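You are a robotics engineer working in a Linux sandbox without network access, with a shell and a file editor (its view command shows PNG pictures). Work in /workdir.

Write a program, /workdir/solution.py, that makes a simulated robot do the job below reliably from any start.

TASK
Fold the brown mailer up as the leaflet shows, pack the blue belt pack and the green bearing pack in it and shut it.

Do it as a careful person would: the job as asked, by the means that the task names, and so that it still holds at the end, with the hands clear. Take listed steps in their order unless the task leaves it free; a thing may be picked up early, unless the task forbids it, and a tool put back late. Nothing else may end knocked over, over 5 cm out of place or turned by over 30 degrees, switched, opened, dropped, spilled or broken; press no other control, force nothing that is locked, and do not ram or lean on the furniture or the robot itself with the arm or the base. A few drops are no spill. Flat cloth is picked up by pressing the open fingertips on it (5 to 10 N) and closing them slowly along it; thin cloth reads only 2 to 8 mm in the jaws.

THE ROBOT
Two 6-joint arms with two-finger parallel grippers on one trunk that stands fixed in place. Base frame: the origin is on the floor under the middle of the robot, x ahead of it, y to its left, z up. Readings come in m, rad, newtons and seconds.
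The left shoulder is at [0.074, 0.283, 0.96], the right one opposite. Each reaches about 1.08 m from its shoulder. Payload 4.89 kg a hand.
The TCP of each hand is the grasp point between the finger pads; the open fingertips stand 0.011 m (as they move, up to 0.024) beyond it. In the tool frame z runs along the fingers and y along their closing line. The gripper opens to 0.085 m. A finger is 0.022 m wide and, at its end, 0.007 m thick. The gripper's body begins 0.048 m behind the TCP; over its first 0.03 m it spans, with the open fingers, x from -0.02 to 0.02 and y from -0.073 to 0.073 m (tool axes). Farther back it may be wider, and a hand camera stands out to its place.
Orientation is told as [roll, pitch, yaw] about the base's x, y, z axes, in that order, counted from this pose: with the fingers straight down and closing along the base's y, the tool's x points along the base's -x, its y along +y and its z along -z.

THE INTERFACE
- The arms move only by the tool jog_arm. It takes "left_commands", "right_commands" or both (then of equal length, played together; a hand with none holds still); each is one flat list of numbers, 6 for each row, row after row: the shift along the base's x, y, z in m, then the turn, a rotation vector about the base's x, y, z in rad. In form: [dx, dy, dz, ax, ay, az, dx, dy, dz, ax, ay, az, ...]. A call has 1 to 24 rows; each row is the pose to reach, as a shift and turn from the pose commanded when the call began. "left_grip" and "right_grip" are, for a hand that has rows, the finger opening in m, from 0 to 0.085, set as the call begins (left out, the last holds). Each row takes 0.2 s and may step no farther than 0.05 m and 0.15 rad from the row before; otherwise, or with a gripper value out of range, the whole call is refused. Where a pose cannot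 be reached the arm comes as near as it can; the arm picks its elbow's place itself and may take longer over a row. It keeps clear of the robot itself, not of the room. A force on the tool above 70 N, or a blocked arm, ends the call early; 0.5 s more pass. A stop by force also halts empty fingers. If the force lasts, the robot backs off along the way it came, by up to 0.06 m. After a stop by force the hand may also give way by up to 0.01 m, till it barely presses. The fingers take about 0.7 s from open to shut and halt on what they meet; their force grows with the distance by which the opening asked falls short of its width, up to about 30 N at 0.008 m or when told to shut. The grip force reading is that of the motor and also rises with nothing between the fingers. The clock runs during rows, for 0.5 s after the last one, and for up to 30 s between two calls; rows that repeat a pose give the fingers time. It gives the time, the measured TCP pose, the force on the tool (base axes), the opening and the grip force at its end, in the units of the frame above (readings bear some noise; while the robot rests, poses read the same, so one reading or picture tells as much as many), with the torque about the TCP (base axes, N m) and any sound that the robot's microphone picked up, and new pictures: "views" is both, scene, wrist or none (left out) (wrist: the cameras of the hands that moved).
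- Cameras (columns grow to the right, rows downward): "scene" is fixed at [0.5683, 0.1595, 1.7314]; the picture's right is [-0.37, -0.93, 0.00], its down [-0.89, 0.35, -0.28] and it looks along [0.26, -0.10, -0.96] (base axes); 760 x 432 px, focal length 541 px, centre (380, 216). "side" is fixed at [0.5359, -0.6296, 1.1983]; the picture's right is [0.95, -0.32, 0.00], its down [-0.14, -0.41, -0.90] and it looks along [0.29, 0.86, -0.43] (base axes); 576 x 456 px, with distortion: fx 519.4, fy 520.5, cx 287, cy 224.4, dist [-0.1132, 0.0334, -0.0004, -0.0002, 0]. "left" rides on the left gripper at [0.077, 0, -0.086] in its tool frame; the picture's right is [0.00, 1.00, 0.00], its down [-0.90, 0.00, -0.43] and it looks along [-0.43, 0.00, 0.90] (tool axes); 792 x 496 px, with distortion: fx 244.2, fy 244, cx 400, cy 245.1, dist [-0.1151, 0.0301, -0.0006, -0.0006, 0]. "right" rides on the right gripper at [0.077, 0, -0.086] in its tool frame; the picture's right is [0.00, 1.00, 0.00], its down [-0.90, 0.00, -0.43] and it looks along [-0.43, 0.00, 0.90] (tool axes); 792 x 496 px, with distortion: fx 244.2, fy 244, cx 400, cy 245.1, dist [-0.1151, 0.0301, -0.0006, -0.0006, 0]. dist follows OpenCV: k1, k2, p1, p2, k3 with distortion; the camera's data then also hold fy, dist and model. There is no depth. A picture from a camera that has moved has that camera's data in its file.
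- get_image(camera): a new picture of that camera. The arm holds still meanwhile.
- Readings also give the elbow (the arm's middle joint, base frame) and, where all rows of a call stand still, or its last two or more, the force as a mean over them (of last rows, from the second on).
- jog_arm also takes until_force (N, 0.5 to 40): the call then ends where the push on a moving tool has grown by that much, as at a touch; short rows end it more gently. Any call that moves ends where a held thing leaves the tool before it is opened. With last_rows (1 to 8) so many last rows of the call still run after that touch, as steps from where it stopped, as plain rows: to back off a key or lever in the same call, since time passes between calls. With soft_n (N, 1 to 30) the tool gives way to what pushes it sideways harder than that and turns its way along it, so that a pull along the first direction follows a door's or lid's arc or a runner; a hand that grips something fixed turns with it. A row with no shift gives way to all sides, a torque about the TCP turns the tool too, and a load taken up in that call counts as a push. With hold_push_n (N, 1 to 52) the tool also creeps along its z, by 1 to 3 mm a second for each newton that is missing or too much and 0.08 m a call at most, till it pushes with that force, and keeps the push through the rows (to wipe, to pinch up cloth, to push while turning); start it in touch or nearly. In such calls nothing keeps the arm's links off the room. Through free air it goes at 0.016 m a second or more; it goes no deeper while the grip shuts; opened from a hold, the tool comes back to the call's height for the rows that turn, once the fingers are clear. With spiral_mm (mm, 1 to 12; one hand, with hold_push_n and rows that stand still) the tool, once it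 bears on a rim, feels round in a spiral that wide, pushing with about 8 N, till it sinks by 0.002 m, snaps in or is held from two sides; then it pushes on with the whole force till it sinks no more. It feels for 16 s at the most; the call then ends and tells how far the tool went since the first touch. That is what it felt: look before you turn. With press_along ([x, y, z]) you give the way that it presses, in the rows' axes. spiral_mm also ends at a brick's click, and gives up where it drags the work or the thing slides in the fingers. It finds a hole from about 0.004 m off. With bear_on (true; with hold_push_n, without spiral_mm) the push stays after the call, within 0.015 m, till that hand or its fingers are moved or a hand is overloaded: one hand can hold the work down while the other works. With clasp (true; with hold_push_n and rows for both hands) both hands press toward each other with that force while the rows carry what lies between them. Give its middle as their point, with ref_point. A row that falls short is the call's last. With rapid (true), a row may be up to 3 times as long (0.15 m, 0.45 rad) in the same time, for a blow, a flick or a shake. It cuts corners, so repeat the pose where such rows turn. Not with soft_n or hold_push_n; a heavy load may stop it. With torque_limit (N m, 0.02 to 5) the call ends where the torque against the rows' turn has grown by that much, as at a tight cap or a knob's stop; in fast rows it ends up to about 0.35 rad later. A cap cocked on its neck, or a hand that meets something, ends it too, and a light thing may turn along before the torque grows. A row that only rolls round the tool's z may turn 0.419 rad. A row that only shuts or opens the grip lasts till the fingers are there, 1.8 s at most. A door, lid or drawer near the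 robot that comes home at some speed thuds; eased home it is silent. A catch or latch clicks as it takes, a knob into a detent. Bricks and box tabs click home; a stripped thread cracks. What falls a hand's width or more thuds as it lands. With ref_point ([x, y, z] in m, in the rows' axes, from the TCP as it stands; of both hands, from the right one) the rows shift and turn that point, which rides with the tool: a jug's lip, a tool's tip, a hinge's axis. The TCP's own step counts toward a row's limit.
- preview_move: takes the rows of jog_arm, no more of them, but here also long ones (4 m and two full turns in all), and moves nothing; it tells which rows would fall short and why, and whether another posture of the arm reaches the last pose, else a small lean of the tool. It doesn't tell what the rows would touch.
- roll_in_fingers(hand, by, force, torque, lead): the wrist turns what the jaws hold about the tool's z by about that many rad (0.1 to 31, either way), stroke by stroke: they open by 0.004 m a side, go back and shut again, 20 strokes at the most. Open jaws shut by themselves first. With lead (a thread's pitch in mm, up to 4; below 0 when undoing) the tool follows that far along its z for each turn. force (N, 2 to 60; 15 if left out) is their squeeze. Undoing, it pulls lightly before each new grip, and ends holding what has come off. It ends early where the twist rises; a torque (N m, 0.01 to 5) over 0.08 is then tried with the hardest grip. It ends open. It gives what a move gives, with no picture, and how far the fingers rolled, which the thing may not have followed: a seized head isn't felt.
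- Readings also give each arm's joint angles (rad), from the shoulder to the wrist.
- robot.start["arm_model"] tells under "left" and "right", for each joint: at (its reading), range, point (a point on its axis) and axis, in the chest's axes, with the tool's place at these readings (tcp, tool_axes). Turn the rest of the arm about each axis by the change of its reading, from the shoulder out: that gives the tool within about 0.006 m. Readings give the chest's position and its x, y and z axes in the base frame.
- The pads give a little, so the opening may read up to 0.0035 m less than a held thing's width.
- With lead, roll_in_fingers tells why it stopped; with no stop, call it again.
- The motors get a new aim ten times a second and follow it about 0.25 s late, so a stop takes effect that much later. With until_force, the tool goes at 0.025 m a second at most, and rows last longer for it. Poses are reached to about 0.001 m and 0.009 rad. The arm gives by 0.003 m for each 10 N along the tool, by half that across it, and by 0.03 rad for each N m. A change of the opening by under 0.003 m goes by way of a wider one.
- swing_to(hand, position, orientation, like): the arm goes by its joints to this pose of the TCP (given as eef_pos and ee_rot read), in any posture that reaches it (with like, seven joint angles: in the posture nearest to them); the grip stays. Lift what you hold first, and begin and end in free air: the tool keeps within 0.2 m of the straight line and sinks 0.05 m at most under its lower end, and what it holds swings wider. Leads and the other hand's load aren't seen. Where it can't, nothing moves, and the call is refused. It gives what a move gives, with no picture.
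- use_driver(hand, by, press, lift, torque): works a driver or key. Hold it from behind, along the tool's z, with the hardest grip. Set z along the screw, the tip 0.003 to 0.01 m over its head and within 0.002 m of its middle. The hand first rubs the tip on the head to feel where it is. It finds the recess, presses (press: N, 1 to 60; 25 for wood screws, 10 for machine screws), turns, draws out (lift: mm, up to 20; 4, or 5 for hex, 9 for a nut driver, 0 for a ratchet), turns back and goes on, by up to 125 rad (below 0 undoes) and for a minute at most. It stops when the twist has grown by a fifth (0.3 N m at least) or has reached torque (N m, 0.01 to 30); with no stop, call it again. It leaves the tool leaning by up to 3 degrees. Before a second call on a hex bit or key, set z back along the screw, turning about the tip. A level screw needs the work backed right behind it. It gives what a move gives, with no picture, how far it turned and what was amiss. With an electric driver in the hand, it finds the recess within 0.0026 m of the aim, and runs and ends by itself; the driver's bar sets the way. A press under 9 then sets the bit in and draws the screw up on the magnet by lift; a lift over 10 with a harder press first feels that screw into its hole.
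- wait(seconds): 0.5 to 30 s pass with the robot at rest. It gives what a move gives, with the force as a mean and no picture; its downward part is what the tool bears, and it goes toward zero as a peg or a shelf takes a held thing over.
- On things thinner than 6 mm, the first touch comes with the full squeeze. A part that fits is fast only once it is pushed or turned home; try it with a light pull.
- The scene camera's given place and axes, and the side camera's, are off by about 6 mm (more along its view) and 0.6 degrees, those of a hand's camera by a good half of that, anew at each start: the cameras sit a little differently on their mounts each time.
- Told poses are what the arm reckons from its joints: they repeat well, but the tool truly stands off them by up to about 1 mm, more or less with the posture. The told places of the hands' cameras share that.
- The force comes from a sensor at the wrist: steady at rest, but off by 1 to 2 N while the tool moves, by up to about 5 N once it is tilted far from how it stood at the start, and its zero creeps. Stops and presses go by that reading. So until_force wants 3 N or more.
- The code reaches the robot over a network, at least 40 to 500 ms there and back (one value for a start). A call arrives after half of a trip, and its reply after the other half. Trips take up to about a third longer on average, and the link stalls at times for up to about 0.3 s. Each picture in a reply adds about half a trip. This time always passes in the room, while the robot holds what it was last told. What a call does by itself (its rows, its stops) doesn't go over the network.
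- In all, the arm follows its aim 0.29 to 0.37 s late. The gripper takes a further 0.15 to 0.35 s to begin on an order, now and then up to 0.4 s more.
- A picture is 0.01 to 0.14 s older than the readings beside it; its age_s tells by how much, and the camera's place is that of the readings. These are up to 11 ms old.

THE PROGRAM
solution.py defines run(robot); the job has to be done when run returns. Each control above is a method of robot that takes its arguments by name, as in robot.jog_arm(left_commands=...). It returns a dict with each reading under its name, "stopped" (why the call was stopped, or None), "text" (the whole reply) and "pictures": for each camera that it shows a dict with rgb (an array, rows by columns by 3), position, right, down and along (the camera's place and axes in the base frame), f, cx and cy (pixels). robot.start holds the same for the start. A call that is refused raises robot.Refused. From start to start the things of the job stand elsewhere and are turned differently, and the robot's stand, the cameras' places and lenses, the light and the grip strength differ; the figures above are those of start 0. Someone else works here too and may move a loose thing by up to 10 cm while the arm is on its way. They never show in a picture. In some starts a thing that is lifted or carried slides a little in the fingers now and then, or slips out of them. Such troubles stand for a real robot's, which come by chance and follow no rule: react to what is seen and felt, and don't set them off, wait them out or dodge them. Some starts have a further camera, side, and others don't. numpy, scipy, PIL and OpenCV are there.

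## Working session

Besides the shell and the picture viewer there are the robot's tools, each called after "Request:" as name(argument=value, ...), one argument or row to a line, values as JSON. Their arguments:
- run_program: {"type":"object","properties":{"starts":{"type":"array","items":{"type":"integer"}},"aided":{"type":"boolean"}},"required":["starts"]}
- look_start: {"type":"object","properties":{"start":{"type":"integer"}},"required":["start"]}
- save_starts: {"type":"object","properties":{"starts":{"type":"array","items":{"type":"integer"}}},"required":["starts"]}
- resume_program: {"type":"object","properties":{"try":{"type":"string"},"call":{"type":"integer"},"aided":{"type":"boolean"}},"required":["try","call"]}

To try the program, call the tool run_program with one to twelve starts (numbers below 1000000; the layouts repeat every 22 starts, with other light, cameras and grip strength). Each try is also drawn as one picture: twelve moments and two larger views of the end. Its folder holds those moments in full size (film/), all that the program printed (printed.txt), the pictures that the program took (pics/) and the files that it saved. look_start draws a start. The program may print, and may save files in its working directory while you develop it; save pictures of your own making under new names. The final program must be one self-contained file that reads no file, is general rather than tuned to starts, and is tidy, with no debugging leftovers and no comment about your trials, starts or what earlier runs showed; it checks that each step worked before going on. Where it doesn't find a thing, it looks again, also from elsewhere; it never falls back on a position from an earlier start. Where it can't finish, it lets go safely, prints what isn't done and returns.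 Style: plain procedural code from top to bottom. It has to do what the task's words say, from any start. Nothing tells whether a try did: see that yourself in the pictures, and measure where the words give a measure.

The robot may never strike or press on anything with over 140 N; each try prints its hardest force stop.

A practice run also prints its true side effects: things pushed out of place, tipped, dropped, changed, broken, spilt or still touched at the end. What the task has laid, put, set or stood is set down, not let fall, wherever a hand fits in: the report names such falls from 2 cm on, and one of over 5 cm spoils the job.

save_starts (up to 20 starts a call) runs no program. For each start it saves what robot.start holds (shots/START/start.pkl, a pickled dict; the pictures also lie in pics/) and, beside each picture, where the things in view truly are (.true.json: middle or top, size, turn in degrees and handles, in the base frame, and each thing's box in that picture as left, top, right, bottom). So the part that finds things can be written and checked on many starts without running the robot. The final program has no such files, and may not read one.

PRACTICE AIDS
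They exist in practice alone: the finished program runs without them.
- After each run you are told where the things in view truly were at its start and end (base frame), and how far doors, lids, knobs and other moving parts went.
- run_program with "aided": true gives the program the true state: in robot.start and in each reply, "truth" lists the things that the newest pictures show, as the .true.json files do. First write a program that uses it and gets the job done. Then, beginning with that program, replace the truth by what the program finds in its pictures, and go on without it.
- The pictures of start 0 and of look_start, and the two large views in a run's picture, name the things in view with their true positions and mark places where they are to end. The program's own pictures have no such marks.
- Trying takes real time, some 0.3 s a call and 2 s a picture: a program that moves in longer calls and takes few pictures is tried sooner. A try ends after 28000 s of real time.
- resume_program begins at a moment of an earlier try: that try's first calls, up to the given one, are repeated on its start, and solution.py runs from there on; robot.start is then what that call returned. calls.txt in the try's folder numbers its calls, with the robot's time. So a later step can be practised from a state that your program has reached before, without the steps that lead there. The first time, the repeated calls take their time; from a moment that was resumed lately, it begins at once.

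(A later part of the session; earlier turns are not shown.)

```bash
cd /workdir; wc -l n/*.py; cat n/a_base.py
```

```text
    6 n/M.py
   71 n/a_base.py
  366 n/b_see.py
  299 n/c_move.py
  796 n/d_steps.py
   84 n/dry.py
    6 n/ed.py
   50 n/t.py
   27 n/tl.py
   31 n/tp.py
   88 n/z_dev.py
 1824 total
"""Fold a roll-end mailer, pack two packs in it and shut it.

Lengths are in mm and angles in degrees. Most places are given in the mailer's
frame: origin on the table under the middle of its base, x to the right as seen
from its front, y toward the lid, z up.
"""
import cv2
import numpy as np
from scipy.spatial.transform import Rotation

HANDS = ('left', 'right')
SIDE = {'left': -1, 'right': 1}
OTHER = {'left': 'right', 'right': 'left'}
SHOULDER = {'left': np.array([60.0, 420, 960]), 'right': np.array([60.0, -420, 960])}
TABLE = 740.0    # a first guess at the table's height, which is then measured
INSET = 32.0     # the middle of the base lies this far behind the table's edge while it is folded
# On a table beside the robot no one place suits both arms for all folds. The mailer goes from station to
# station, each given as the way along the table's edge, the way behind it and the turn from it.
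STATIONS = {'walls': (720, INSET, 0), 'right ears': (620, 100, -75), 'left roll': (750, 80, -31),
            'right roll': (630, 98, -90)}
DOWN = np.diag([-1.0, 1.0, -1.0])

S = {}


class GiveUp(Exception):
    """A step did not work and cannot be made good."""


# ---------------------------------------------------------------- geometry

def vec(*a):
    return np.array(a, float)


def unit(v):
    v = np.asarray(v, float)
    return v / np.linalg.norm(v)


def sin(a):
    return np.sin(np.radians(a))


def cos(a):
    return np.cos(np.radians(a))


def turn(rotvec):
    return cv2.Rodrigues(np.radians(np.asarray(rotvec, float)))[0]


def rx(a):
    return turn([a, 0, 0])


def ry(a):
    return turn([0, a, 0])


def rz(a):
    return turn([0, 0, a])


def rotvec_of(R):
    return Rotation.from_matrix(R).as_rotvec(degrees=True)


def wrap(a, period=360):
    return (a + period / 2) % period - period / 2
```

```bash
cd /workdir; cat n/c_move.py
```

```text
# ---------------------------------------------------------------- hands

def frame():
    """Axes and origin of the mailer's frame."""
    q = S['mailer']
    return rz(q['yaw']), vec(q['x'], q['y'], q['z'])


def to_base(point):
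    M, origin = frame()
    return origin + M @ vec(*point)


def to_mailer(point):
    M, origin = frame()
    return M.T @ (point - origin)


def on_panel(name, point):
    """Where a point of the flat blank is now, in the mailer's frame."""
    turns, shifts = place_panels(S['mailer'])
    i = list(PANELS).index(name)
    return to_mailer(turns[i] @ vec(*point) + shifts[i])


def lean(tilt=0, toward=0, camera=-90):
    """A hand that leans toward one azimuth (0 right, -90 front), with its camera at another."""
    return turn(tilt * vec(-sin(toward), cos(toward), 0)) @ rz(camera - 180) @ DOWN


def outward(h):
    return 90 - 90 * SIDE[h]


def tip_depth(opening):
    """How far the fingertips stand beyond the TCP."""
    return np.sqrt(57.5 ** 2 - (opening / 2 - 5.5) ** 2) - 33


def tip(point, R, opening=0, offset=(0, 0, 0)):
    """The pose that puts the middle of the fingertips, or a point offset from it, at a point of the mailer."""
    R = frame()[0] @ R
    return to_base(point) - R @ (vec(0, 0, tip_depth(opening)) + offset), R


def measured(h):
    reply = S['reply']
    return 1000 * vec(*reply[h + '_eef_pos']), Rotation.from_euler('xyz', reply[h + '_ee_rot']).as_matrix() @ DOWN


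def opening_of(h):
    return 1000 * S['reply'][h + '_grip_width']


def tip_of(h):
    p, R = measured(h)
    return to_mailer(p + R[:, 2] * tip_depth(min(85, opening_of(h))))


def shifted(pose, by):
    return pose[0] + frame()[0] @ vec(*by), pose[1]


def here(h, by=(0, 0, 0)):
    return shifted(S['aim'][h], by)


def between(a, b, t):
    return a[0] + t * (b[0] - a[0]), turn(t * rotvec_of(b[1] @ a[1].T)) @ a[1]


def rows_along(paths, step, pause):
    """Cut the hands' paths into rows of equal number."""
    rows = {h: [S['aim'][h]] for h in paths}
    for i in range(max(map(len, paths.values()))):
        legs = {h: (rows[h][-1], path[min(i, len(path) - 1)]) for h, path in paths.items()}
        count = max(max(np.linalg.norm(b[0] - a[0]) / step, np.linalg.norm(rotvec_of(b[1] @ a[1].T)) / 8)
                    for a, b in legs.values())
        count = max(1, int(np.ceil(count - 1e-6)))
        for h, (a, b) in legs.items():
            rows[h] += [between(a, b, k / count) for k in range(1, count + 1)]
    return {h: r[1:] + r[-1:] * pause for h, r in rows.items()}


def stopping_point(h, poses):
    """The aim at which a move along these poses was stopped, and the row in which that lies."""
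    p = measured(h)[0]
    spots = []
    for a, b in zip(poses, poses[1:]):
        d = b[0] - a[0]
        spots.append(between(a, b, np.clip((p - a[0]) @ d / max(d @ d, 1e-9), 0, 1)))
    i = int(np.argmin([np.linalg.norm(spot[0] - p) for spot in spots]))
    return (spots[i] if np.linalg.norm(spots[i][0] - p) < 3 else measured(h)), i


def move(paths, grips=None, step=40, pause=1, carrying=False, **options):
    """Move the hands along their paths. False if a touch, or the loss of what is carried, ended it."""
    rows = rows_along({h: p if isinstance(p, list) else [p] for h, p in paths.items()}, step, pause)
    grips = {h + '_grip': float(w) / 1000 for h, w in (grips or {}).items() if w is not None}
    while any(rows.values()):
        commands = {}
        for h in rows:
            p0, R0 = S['aim'][h]
            commands[h + '_commands'] = [float(v) for p, R in rows[h][:24]
                                         for v in np.r_[(p - p0) / 1000, np.radians(rotvec_of(R @ R0.T))]]
        reply = S['reply'] = S['robot'].jog_arm(**commands, **grips, **options)
        S['clicks'] += reply['text'].count('click')
        stopped, grips, done = reply['stopped'] or '', {}, 24
        for h in rows:
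            if stopped:
                S['aim'][h], done = stopping_point(h, [S['aim'][h]] + rows[h][:24])
            else:
                S['aim'][h] = rows[h][:24][-1]
            if 'the measured one' in stopped and 'until_force' not in options or 'out of reach' in reply['text']:
                S['aim'][h] = measured(h)
        if 'passed its limit' in stopped:
            raise GiveUp('a hand ran into something')
        if 'out of reach' in reply['text']:
            raise GiveUp('a pose was out of reach')
        if 'left the tool' in stopped and not carrying:
            rows = rows_along({h: r[done:] for h, r in rows.items()}, step, 0)
        elif stopped:
            return False
        else:
            rows = {h: r[24:] for h, r in rows.items()}
    return True


def go(h, path, grip=None, **options):
    return move({h: path}, {h: grip}, **options)


def both(path_of, grip=None, **options):
    return move({h: path_of(h) for h in HANDS}, dict.fromkeys(HANDS, grip), **options)


def set_grip(h, grip):
    go(h, here(h), grip, pause=3)


def press(h, force, grip=None, pause=5):
    """Press straight down with this force, and keep it up until the hand is next moved."""
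    go(h, here(h), grip, pause=pause, hold_push_n=force, bear_on=True, press_along=[0, 0, -1])
    S['aim'][h] = measured(h)


def bear_down(h, force):
    """Lower the hand onto what is just under it and hold that down."""
    if go(h, here(h, (0, 0, -25)), until_force=4, pause=0):
        raise GiveUp('nothing was under the hand that should hold the mailer')
    press(h, force)


def ease_off(h, grip=None, by=(0, 0, 16)):
    """Take a pressing hand off its work, and note where it then truly is."""
    go(h, here(h, by), grip)
    S['aim'][h] = measured(h)


def edge_place(point):
    """How far a point lies along the table's edge and behind it."""
    yaw, on_edge = S['edge']
    return point[:2] @ vec(cos(yaw), sin(yaw)), (point[:2] - on_edge) @ vec(-sin(yaw), cos(yaw))


def station():
    """How far the mailer lies along the table's edge and behind it, and how far it is turned from it."""
    return *edge_place(to_base((0, 0, 0))), wrap(S['mailer']['yaw'] - S['edge'][0])


def by_edge(along, inset):
    """The point of the table that lies so far along its edge and behind it."""
    yaw, on_edge = S['edge']
    return rz(yaw) @ vec(along, on_edge @ vec(-sin(yaw), cos(yaw)) + inset, S['mailer']['z'])


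def table_beside():
    """Whether the table stands at the robot's left and not before it."""
    return wrap(S['edge'][0] + 90) > 45


def sideways():
    """Whether the mailer faces the edge of such a table, and so turns its left side to the robot."""
    return table_beside() and station()[2] > -45


def aside():
    """A pose of the right hand off a table that stands beside the robot, with the mailer in view."""
    return by_edge(640, -230) + vec(0, 0, 160), rz(S['edge'][0]) @ lean(20, -110, -110)


def home(h):
    return aside() if h == 'right' and sideways() else tip((SIDE[h] * 200, 0, 135), lean())


def glide(goal):
    """Move the model of the mailer to a station in small steps, pausing at each."""
    start, (x, y, _) = S['mailer'], by_edge(*goal[:2])
    change = {'x': x - start['x'], 'y': y - start['y'], 'yaw': goal[2] - station()[2]}
    for t in np.linspace(0, 1, 8):
        S['mailer'] = {**start, **{k: start[k] + t * d for k, d in change.items()}}
        yield


def move_box(h, goal, **options):
    """Slide and turn the mailer, which this hand grips, to a station."""
    point, R = to_mailer(S['aim'][h][0]), frame()[0].T @ S['aim'][h][1]
    go(h, [(to_base(point), frame()[0] @ R) for _ in glide(goal)], step=15, **options)


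def wrist_of(h, pose):
    """Where the arm's first wrist joint is in this pose, counted from the middle of its shoulder."""
    p, R = pose
    wrist = p - 242 * R[:, 2] - SHOULDER[h]
    out = np.sqrt(max(wrist[0] ** 2 + wrist[1] ** 2 - 134 ** 2, 1))
    bearing = np.degrees(np.arctan2(wrist[1], wrist[0]) - SIDE[h] * np.arctan2(134, out))
    ahead, across = vec(cos(bearing), sin(bearing), 0), vec(-sin(bearing), cos(bearing), 0)
    link = unit(np.cross(R[:, 2], across))
    return out * ahead + vec(0, 0, wrist[2]) - 100 * link * np.sign(link @ ahead)


def reach_to_spare(h, pose):
    """By how much the arm could still stretch in this pose."""
    return 817 - np.linalg.norm(wrist_of(h, pose))


def suits_arm(h, pose):
    """Whether the arm takes this pose with ease, and keeps its wrist from the back of the table."""
    wrist = wrist_of(h, pose)
    return (15 < reach_to_spare(h, pose) < 520 and edge_place(SHOULDER[h] + wrist)[1] < 470
            and unit(wrist[:2]) @ unit(pose[1][:2, 0]) < 0.85)


def clearance(pose, opening):
    """Least distance between a hand in this pose and the edges of the mailer's panels."""
    p, R = pose
    turns, shifts = place_panels(S['mailer'])
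    points = (np.einsum('nij,nj->ni', turns[RIM[0]], RIM[1]) + shifts[RIM[0]] - p) @ R
    points[:, 2] -= tip_depth(opening)
    half = opening / 2
    parts = [((0, 0, -18), (11, half + 10, 18)), ((0, 0, -48), (20, half / 2 + 36, 12)),
             ((0, 0, -80), (20, half / 7 + 62, 20)), ((0, 0, -200), (42, 48, 100)), ((72, 0, -112), (26, 24, 24))]
    return min(np.linalg.norm(np.maximum(np.abs(points - middle) - size, 0), axis=1).min() for middle, size in parts)


# ---------------------------------------------------------------- looking

def take(*cameras):
    return [make_shot(c, S['robot'].get_image(camera=c)['pictures'][c]) for c in cameras]


def usual_slack(q):
    slack = {'x': 6, 'y': 6, 'yaw': 3}
    for name in list(PANELS)[1:]:
        slack[name] = 1 if abs(q[name]) < 4 else 2 if name.endswith(('top', 'inner')) else 6
    return slack


def look(*hands, **expected):
    """Find the mailer again from these hands. True if the folds named have come to the angles expected."""
    shots = S['shots'] = take(*(hands or HANDS))
    before = S['mailer']
    after = {**before, **{name.replace('_', ' '): angle for name, angle in expected.items()}}
    q, agree, _ = fit_mailer(shots, after, usual_slack(after))
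    changed = True
    if expected and agree < 0.9:
        old, old_agree, _ = fit_mailer(shots, before, usual_slack(before))
        if old_agree > agree + 0.05 and max(abs(old[k] - after[k]) for k in PANELS) > 20:
            q, agree, changed = old, old_agree, False
    if agree < 0.6:
        q, agree = max([(q, agree), search_around(shots, after)], key=lambda f: f[1])
    if agree < 0.4:
        if hands:
            return look(**expected)
        raise GiveUp('the mailer is not to be seen as it should be')
    S['mailer'], S['agree'] = q, agree
    return changed


def search_around(shots, guess):
    """Fit a mailer that may have been moved by a hand's width."""
    fits = []
    for dx in range(-90, 91, 45):
        for dy in range(-90, 91, 45):
            start = {**guess, 'x': guess['x'] + dx, 'y': guess['y'] + dy}
            fits.append(fit_mailer(shots, start, {'x': 40, 'y': 40, 'yaw': 15}, (45, 30, 18, 10, 6))[:2])
    q = max(fits, key=lambda f: f[1])[0]
    return fit_mailer(shots, q, usual_slack(q))[:2]


def fold(change, cameras, what, **expected):
    """Make a fold and see that it is there; make it once more if it is not."""
    for _ in range(2):
        change()
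        if look(*cameras, **expected):
            return
    raise GiveUp(what + ' would not fold')
```

```bash
cd /workdir; sed -n 1,420p n/d_steps.py
```

```text
# ---------------------------------------------------------------- finding the blank

def find_blank():
    """Find the flat blank roughly, with any camera, from higher up if need be."""
    for attempt in range(3):
        for camera in ('scene',) + HANDS:
            shot, = take(camera)
            q = spot_blank(shot)
            if q is None or not learn_card(shot, q):
                continue
            q, agree, _ = fit_mailer([shot], q, {'x': 20, 'y': 20, 'yaw': 10, 'z': 20}, (16, 10, 6, 4, 3))
            if agree > 0.7:
                S['mailer'] = q
                return shot
        both(lambda h: (vec(450 + 100 * attempt, -SIDE[h] * (450 - 250 * attempt), 1080), DOWN))
    raise GiveUp('the flat mailer was not found')


def calibrate(shots, height_slack):
    """Find how the hand cameras sit on their mounts, and with that where the blank lies."""
    slack = {(h, i): 3 if i < 3 else 0.35 for h in HANDS for i in range(6)}
    guess = {**S['mailer'], **dict.fromkeys(slack, 0.0)}
    return fit_mailer(shots, guess, {**slack, 'x': 20, 'y': 20, 'yaw': 3, 'z': height_slack})[:2]


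def survey():
    """Look at the blank from several sides; find the table's edge and the packs."""
    for _ in range(3):
        first, shots = find_blank(), []
        q = S['mailer']
        for swing in (55, -55):
            both(lambda h: (vec(q['x'] - 70, q['y'] - SIDE[h] * 150, q['z'] + 195), rz(SIDE[h] * swing) @ DOWN), 0)
            shots += take(*HANDS)
        for shot in shots:
            learn_card(shot, q)
        S['mailer'], agree = calibrate(shots, 20)
        edge = find_edge(shots, S['mailer'])
        if agree > 0.7 and edge:
            break
    else:
        raise GiveUp('the mailer and the edge of its table could not be made out')
    S['survey'], S['edge'] = (shots, S['mailer']), edge
    for name in PACKS:
        S[name] = find_pack(shots + [first], S['mailer'], name, to_base((0, 100, 0)), 450)


def corner(h, end, gap, z):
    """A shut finger in the corner behind (end 1) or before (end -1) a side panel of the flat blank."""
    s, toward = (-SIDE[h], -170 if h == 'left' else -90) if sideways() else (SIDE[h], -90)
    pose = lambda tilt, z: tip((s * (141 + gap), end * (56 + gap), z), lean(tilt, toward), offset=(11 * end, 7 * s, 0))
    tilt = next((t for t in range(10, 40, 3) if reach_to_spare(h, pose(t, 110)) > 20), 40)
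    return pose(tilt if end > 0 or toward < -90 else 0, z)


def reach_corners(end):
    """Bring the fingers down just over two corners, following the blank if it is moved meanwhile."""
    low = False
    for _ in range(8):
        before = S['mailer']
        both(lambda h: corner(h, end, 5, 14 if low else 110), 0)
        look()
        still = np.hypot(S['mailer']['x'] - before['x'], S['mailer']['y'] - before['y']) < (5 if low else 12)
        if low and still:
            return
        if low:
            both(lambda h: here(h, (0, 0, 96)))
            look()
        low = still
    raise GiveUp('the mailer does not lie still')


def feel_table():
    """Touch the table beside the blank, and correct the cameras by its true height."""
    for _ in range(3):
        reach_corners(1)
        heights = []
        for h in HANDS:
            go(h, corner(h, 1, 5, -12), until_force=3, pause=0)
            p, R = measured(h)
            heights.append(p[2] + tip_depth(0) * R[2, 2] - 11 * abs(R[2, 0]) - 7 * abs(R[2, 1]) + 0.4)
        if abs(heights[0] - heights[1]) < 1.8:
            break
    else:
        raise GiveUp('the fingers did not get down beside the mailer')
    now = S['mailer']
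    shots, surveyed = S.pop('survey')
    S['mailer'] = {**surveyed, 'z': np.mean(heights)}
    q, _ = calibrate(shots, 0.01)
    S['edge'] = find_edge(shots, q) or S['edge']
    S['mailer'] = {**q, **{k: now[k] + q[k] - surveyed[k] for k in ('x', 'y', 'yaw')}}


def drag_blank(end):
    """With the fingers in two corners, bring the blank square to the table's edge, its front wall over it."""
    goal = STATIONS['walls'] if sideways() else (np.clip(station()[0], -150, -100), INSET, 0)
    poses = [{h: corner(h, end, 0, 0.2) for h in HANDS} for _ in glide(goal)]
    both(lambda h: [pose[h] for pose in poses], step=12)
    both(lambda h: [corner(h, end, 3, 2), corner(h, end, 3, 100)])
    look()


def bring_to_edge():
    """Have the blank lie with its front over the table's edge, where a finger can get under it."""
    for _ in range(4):
        _, inset, skew = station()
        if abs(inset - INSET) < 4 and abs(skew) < 2:
            return
        end = 1 if inset + 2.6 * abs(skew) > INSET + 2 else -1
        if tip_of('left')[2] > 10:
            reach_corners(end)
            both(lambda h: corner(h, end, 5, 0.2), until_force=8)
        drag_blank(end)
    raise GiveUp("the mailer could not be brought to the table's edge")


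# ---------------------------------------------------------------- walls and ears

def raise_back_wall():
    """Tip the blank over the table's edge, slip a finger under the lid and swing the back wall up."""
    tilt, roll = (53, -28) if sideways() else (63, 0)
    under = lambda swing=0: lean(tilt, 180 - swing, -swing) @ rz(-roll)
    holder = lambda x, y, z: tip((x, y, z), lean(52, -90), 60, (11, 0, 0))

    def arc(a):
        swing, gap = 20 * np.clip((a - 30) / 60, 0, 1), np.interp(a, [10, 60, 140], [12, 9, 10])
        point = (-72, 56.5 + 118 * cos(a) + gap * sin(a), 1.5 + 118 * sin(a) - gap * cos(a))
        return tip(point, under(swing))

    go('right', [holder(0, -100, 70), holder(0, -100, 25)], 60, pause=0)
    go('left', tip((-175, 175, 67), under()), pause=0)
    go('right', holder(0, -100, -24), step=8)
    go('left', [tip((-150, 175, 42), under()), tip((-72, 175, 14), under())], step=20, pause=0)
    go('right', holder(0, -100, 10), step=8, pause=0)
    go('right', [holder(0, -100, 55), holder(-10, -8, 55), holder(-10, -8, 20)], pause=0)
    bear_down('right', 28)
    go('left', [arc(a) for a in range(20, 131, 10)])
    go('left', [arc(a) for a in (135, 140, 143, 146)], pause=2)
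    go('left', [arc(a) for a in range(130, 49, -10)] + [tip((-190, 135, 100), under(20)), home('left')])
    ease_off('right', 64)
    go('right', [holder(-10, -8, 50), holder(0, -130, 80), holder(150, -150, 100)])


def base_holder(side, x, y, z):
    return tip((SIDE[side] * x, y, z), lean(), 40)


def hold_base(h, side):
    """Hold the base down with two fingers, toward one side of it."""
    go(h, [base_holder(h, 200, 5, 130)] + [base_holder(side, 32, *p) for p in ((5, 110), (17, 50), (17, 14))], 40)
    bear_down(h, 25)


def free_base(h, side):
    ease_off(h, 44)
    go(h, [base_holder(side, 32, 10, 50), base_holder(side, 32, 5, 110), home(h)], 0)


def raise_front_wall(side):
    """From under the overhang, swing the front wall up and well past upright, so that it stays."""
    s = SIDE[side]
    finger = lambda x, y, z: tip((s * x, y, z), lean(45, -90))

    def arc(a):
        r, gap = np.interp(a, [0, 90], [50, 42]), np.interp(a, [0, 45, 90, 135, 180], [15, 13, 9, 2, 9])
        return finger(62, -56.5 - r * cos(a) - gap * sin(a), 1.5 + r * sin(a) - gap * cos(a))

    go('right', [finger(150 * s, -150, 100), finger(62, -150, 40), finger(62, -150, -22), finger(62, -112, -22)], 0)
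    go('right', [arc(a) for a in range(10, 161, 10)])
    go('right', [arc(a) for a in range(165, 186, 5)], until_force=12, pause=0)
    away = [finger(62, -120, 60), finger(90, -120, 110), tip((s * 190, -30, 130), lean(20, outward(side)))]
    go('right', [arc(a) for a in range(165, 59, -15)] + away)


def fold_ear(h, side, wall):
    """Push an ear round its crease until it nearly lies on its wall; it springs back to square."""
    s, end, tilt = SIDE[side], (1 if wall == 'back' else -1), S['mailer'][wall]
    up, inward, out = vec(0, end * cos(tilt), sin(tilt)), vec(0, -end * sin(tilt), cos(tilt)), vec(s, 0, 0)
    crease = vec(s * 90, end * 56.5, 1.5) + 24 * up

    def point(a, gap=10):
        return crease + 36 * (cos(a) * out + sin(a) * inward) + gap * (sin(a) * out - cos(a) * inward)

    def hand(a):
        pitch = np.interp(a, [30, 120], [-end * (95 - tilt), 12 * (end > 0)])
        return rx(pitch) @ lean(np.interp(a, [30, 110], [45, 25]), outward(side))

    behind = point(0, 28)
    go(h, [tip((s * 180, behind[1], 110), hand(0)), tip((s * 175, behind[1], 50), hand(0)), tip(behind, hand(0))], 0)
    go(h, [tip(point(a), hand(a)) for a in np.linspace(0, 160, 12)])
    away = [tip((s * 150, end * 45, 45), hand(60)), tip((s * 180, end * 45, 110), hand(60))]
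    go(h, [tip(point(a), hand(a)) for a in np.linspace(145, 60, 6)] + away)


def bend_wing(h, side):
    """Give a wing of the lid a first bend, so that the hand gets past it to the back ear."""
    finger = lambda x, before: tip(on_panel('lid', (SIDE[side] * x, 180, before)), lean(50, outward(side)))
    go(h, [finger(175, 50), finger(165, -22), finger(113, -22), finger(113, 70), finger(180, 70)], 0, step=30)


def fold_ears(h, side):
    fold(lambda: fold_ear(h, side, 'front'), [h], f'the {side} front ear', **{side + ' front ear': 83})
    if S['mailer'][side + ' wing'] < 12:
        bend_wing(h, side)
    fold(lambda: fold_ear(h, side, 'back'), [h], f'the {side} back ear', **{side + ' back ear': 83, side + ' wing': 47})


def lift_side(h, side):
    """From under the overhang, crease a side panel so that it stands off the table."""
    s = SIDE[side]
    finger = lambda x, y, z: tip((s * x, y, z), lean(50, -90))

    def arc(a):
        gap = np.interp(a, [0, 90], [13, 8])
        return finger(93.3 + 95 * cos(a) + gap * sin(a), np.interp(a, [0, 15], [-46, -40]),
                      1.5 + 95 * sin(a) - gap * cos(a))

    def lift():
        go(h, [finger(190, -90, 100), finger(188, -80, -25), finger(188, -47, -25)], 0)
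        go(h, [arc(a) for a in range(0, 81, 10)])
        away = [shifted(arc(20), (0, -45, 0)), shifted(arc(20), (s * 40, -45, 90))]
        go(h, [arc(a) for a in range(70, 19, -10)] + away + [tip((s * 220, -20, 135), lean(15, -90))])

    fold(lift, [h], f'the {side} side', **{side + ' outer': 35})


def turn_mailer(goal):
    """Pinch the front wall and turn the mailer by it to a station."""
    for _ in range(3):
        R = lean(90 - S['mailer']['front'], -90, -180)
        jaws = lambda above: tip(on_panel('front', (32, -90 - above, 1.5)), R)
        go('right', aside())
        go('left', [shifted(jaws(80), (-100, 20, 20)), jaws(80), jaws(0)], 30)
        set_grip('left', 0)
        if opening_of('left') > 1.5:
            move_box('left', goal)
        set_grip('left', 30)
        go('left', [jaws(80), shifted(jaws(80), (-100, 20, 20)), home('left')])
        go('right', home('right'))
        look()
        if abs(station()[2] - goal[2]) < 6:
            return
    raise GiveUp('the mailer could not be turned')


def right_walls(h):
    """Push the long walls back up, which the folding of their ears has bent outward."""
    for end in (1, -1):
        finger = lambda x, y, z: tip((SIDE[h] * x, end * y, z), rx(-end * 20) @ lean(45, outward(h)))
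        go(h, [finger(180, 100, 110), finger(150, 100, 50), finger(76, 100, 42)], 0, pause=0)
        go(h, finger(76, 66, 42), step=12)
        go(h, [finger(76, 100, 42), finger(150, 100, 50), finger(180, 100, 110)], pause=0)
    go(h, home(h))


# ---------------------------------------------------------------- rolling the sides

def hold_ears(h):
    """Pinch the tips of two ears and draw them down, which sets both long walls upright."""
    jaws = lambda x, y, z: tip((SIDE[h] * x, y, z), lean(35, -90))
    for y in (11.5, 14.5, 8.5, 11.5):
        go(h, [jaws(150, -40, 120), jaws(94, -20, 80), jaws(93, y, 27)], 26)
        go(h, jaws(91, y, 27), 0, pause=3)
        go(h, jaws(91, y - 1, 0), step=5, until_force=36)
        _, y, z = tip_of(h)
        go(h, jaws(91, y - 1, z - 1), step=4)
        if z < 14 and opening_of(h) > 1.5:
            S['mailer'] = {**S['mailer'], 'front': 90.0, 'back': 88.0}
            look(OTHER[h])
            if min(S['mailer']['front'], S['mailer']['back']) > 82:
                return
        free_ears(h)
        S['mailer'] = {**S['mailer'], 'front': 80.0, 'back': 72.0}
        look()
    raise GiveUp('the long walls could not be set upright')


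def free_ears(h):
    go(h, [here(h, (0, 0, 2)), here(h, (0, -25, 60)), here(h, (SIDE[h] * 70, -40, 110)), home(h)], 24)


def lean_lid_back(h):
    """Bend the lid back, out of the way of the inner walls and the packs."""
    s, R = SIDE[h], lean(30, -90)
    arc = lambda a: tip((s * 30, 56.5 + 80 * sin(a) - 6 * cos(a), 59.5 + 80 * cos(a) + 6 * sin(a)), R)
    go(h, [tip((s * 150, 0, 170), R), tip((s * 30, 0, 150), R), arc(-10)] + [arc(a) for a in range(0, 101, 10)], 0)
    go(h, [arc(a) for a in range(95, 9, -15)] + [tip((s * 150, 0, 170), R), home(h)])


def inner_wall_point(bend, r):
    """A point r along the inner wall when that is bent so far from the outer wall, and the wall's normal."""
    top = min(0.62 * bend, 45 + 0.25 * bend)
    crease = vec(93.3 - 6.8 * sin(top), 59.5 + 6.8 * cos(top))
    return crease + r * vec(-sin(bend), cos(bend)), vec(cos(bend), sin(bend))


def wrap_side(h):
    """One open finger raises a side and rolls its inner wall over; then the jaws close on both walls."""
    s = SIDE[h]
    hand = lambda tilt: lean(tilt, outward(h)) @ ry(-15)
    finger = lambda x, z, tilt=48, opening=59: tip((s * x, -4, z), hand(tilt), opening, (0, s * (opening / 2 + 3), -1))
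    arc = lambda a: (93.3 + 99 * cos(a) + 4.5 * sin(a), 1.5 + 99 * sin(a) - 4.5 * cos(a))
    go(h, [finger(*p, 48, 30) for p in ((245, 120), (232, 42), (205, 42), arc(30), arc(45))], 30, pause=0)
    path = [finger(*arc(a)) for a in range(50, 91, 10)]
    for bend in range(10, 91, 10):
        point, normal = inner_wall_point(bend, np.interp(bend, [20, 50, 80, 90], [32, 22, 22, 30]))
        path.append(finger(*(point + 4.5 * normal), np.interp(bend, [60, 90], [48, 42])))
    go(h, path, 59)
    for bend in (100, 120, 135, 150, 165):
        point, normal = inner_wall_point(bend, np.interp(bend, [120, 150], [36, 48]))
        inner, outer = point + 1.5 * normal, vec(95.3, np.interp(bend, [120, 150], [24, 11]))
        span, middle = outer - inner, (outer + inner) / 2
        width = np.linalg.norm(span)
        pose = tip((s * middle[0], -4, middle[1]), hand(np.degrees(np.arctan2(-span[1], span[0]))), width)
        go(h, pose, pause=0)
        if np.linalg.norm(S['reply'][h + '_force']) > 25:
            raise GiveUp(f'the {h} inner wall is caught on its way down')
        go(h, pose, width, pause=2)
    jaws = lambda z, tilt=0: tip((s * 89.5, -4, z), hand(tilt))
    for z in (15, 9, 9):
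        go(h, jaws(z), 0, step=3, pause=3)
        for rocking in (jaws(z + 4), jaws(z + 2, 10), jaws(z + 2, -6), jaws(z + 2)):
            if opening_of(h) > 14:
                go(h, rocking, step=3, pause=2)
        if 6 < opening_of(h) < 14:
            return
        set_grip(h, 24)
        go(h, jaws(9))
    raise GiveUp(f'the {h} side did not roll over')


def latch_side(h, ear_hand=None):
    """With the jaws still round the roll, press it down with the palm until its tabs click home."""
    jaws = lambda y, z, tilt: tip((SIDE[h] * 89.5, y, z), lean(tilt, -90))
    set_grip(h, 13)
    go(h, [jaws(12, 27, 30), jaws(34, 34, 48)], step=8)
    go(h, jaws(34, 14, 48), until_force=8, pause=0)
    set_grip(h, 7)
    press(h, 25)
    if ear_hand:
        set_grip(ear_hand, 24)
    for attempt in range(4):
        if attempt:
            press(h, 12, 13)
            press(h, 6, 0)
            press(h, 6, 7.5)
        press(h, 45 if attempt < 2 else 52, pause=8)
        if S['clicks']:
            press(h, 8, 0)
            return
    raise GiveUp(f'the tabs of the {h} side did not click home')


def roll_side(h, ear_hand=None):
    S['clicks'] = 0
    wrap_side(h)
    latch_side(h, ear_hand)
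    square = ('outer', 'top', 'inner', 'front ear', 'back ear')
    S['mailer'] = {**S['mailer'], **{f'{h} {name}': 90.0 for name in square}, 'front': 88.0, 'back': 86.0}


def release_roll(h):
    ease_off(h, 34, (0, -6, 14))
    go(h, [here(h, (0, -35, 50)), here(h, (SIDE[h] * 90, -45, 105)), home(h)])


def slide_onto_table():
    """Slide the box, by its left roll, fully onto the table and midway between the packs."""
    sides = [to_mailer(S[name][1])[0] for name in PACKS if S[name]]
    middle = np.clip(np.mean(sides), -60, 60) if len(sides) == 2 else 0
    along, _, skew = station()
    move_box('left', (np.clip(along + middle, -165, -80), 68, skew), hold_push_n=2, press_along=[0, 0, -1])


# ---------------------------------------------------------------- packing

def seek_pack(name):
    """Where a pack lies now: looked for where it was, then all round, then from elsewhere."""
    views = [(0, 135), (120, 170), (-40, 220)]
    for attempt, (y, z) in enumerate(views):
        if attempt:
            poses = {h: tip((SIDE[h] * 230, y, z), lean(25, -90)) for h in HANDS}
            move({**poses, 'right': tip((0, y - 390, z), lean(camera=0))} if table_beside() else poses)
        shots = take(*HANDS)
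        found = S[name] and find_pack(shots, S['mailer'], name, S[name][1], 190)
        found = found or find_pack(shots + take('scene'), S['mailer'], name, by_edge(station()[0], 190), 450)
        if found:
            S[name] = found
            if attempt:
                both(home)
            return
    raise GiveUp(f'the {name} pack was not found')


def pack_place(name):
    """Middle of a pack and the azimuth of its length, in the mailer's frame."""
    _, place, yaw = S[name]
    return to_mailer(place) * [1, 1, 0], wrap(yaw - S['mailer']['yaw'], 180)


def in_box(name):
    x, y, _ = pack_place(name)[0]
    return abs(x) < 85 and abs(y) < 55


def before_box(name):
    return pack_place(name)[0][1] < -110


def grip_pose(grip, middle, azimuth, height):
    """The hand's pose on a pack that lies so, with the pack's underside at this height."""
    camera = azimuth + grip['camera']
    point = middle + rz(camera) @ vec(grip['shift'], 0, height + grip['low'] + 11 * sin(grip['tilt']))
    return tip(point, lean(grip['tilt'], camera, camera), grip['width'])


def grips_on(name, h, camera, tilt):
    """The ways to use one lean of a hand on a pack, each with its cost.

    A 'stow' grip suits the box, after a 'shift' the pack is gripped anew, and a 'pull' only draws it from behind.
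```

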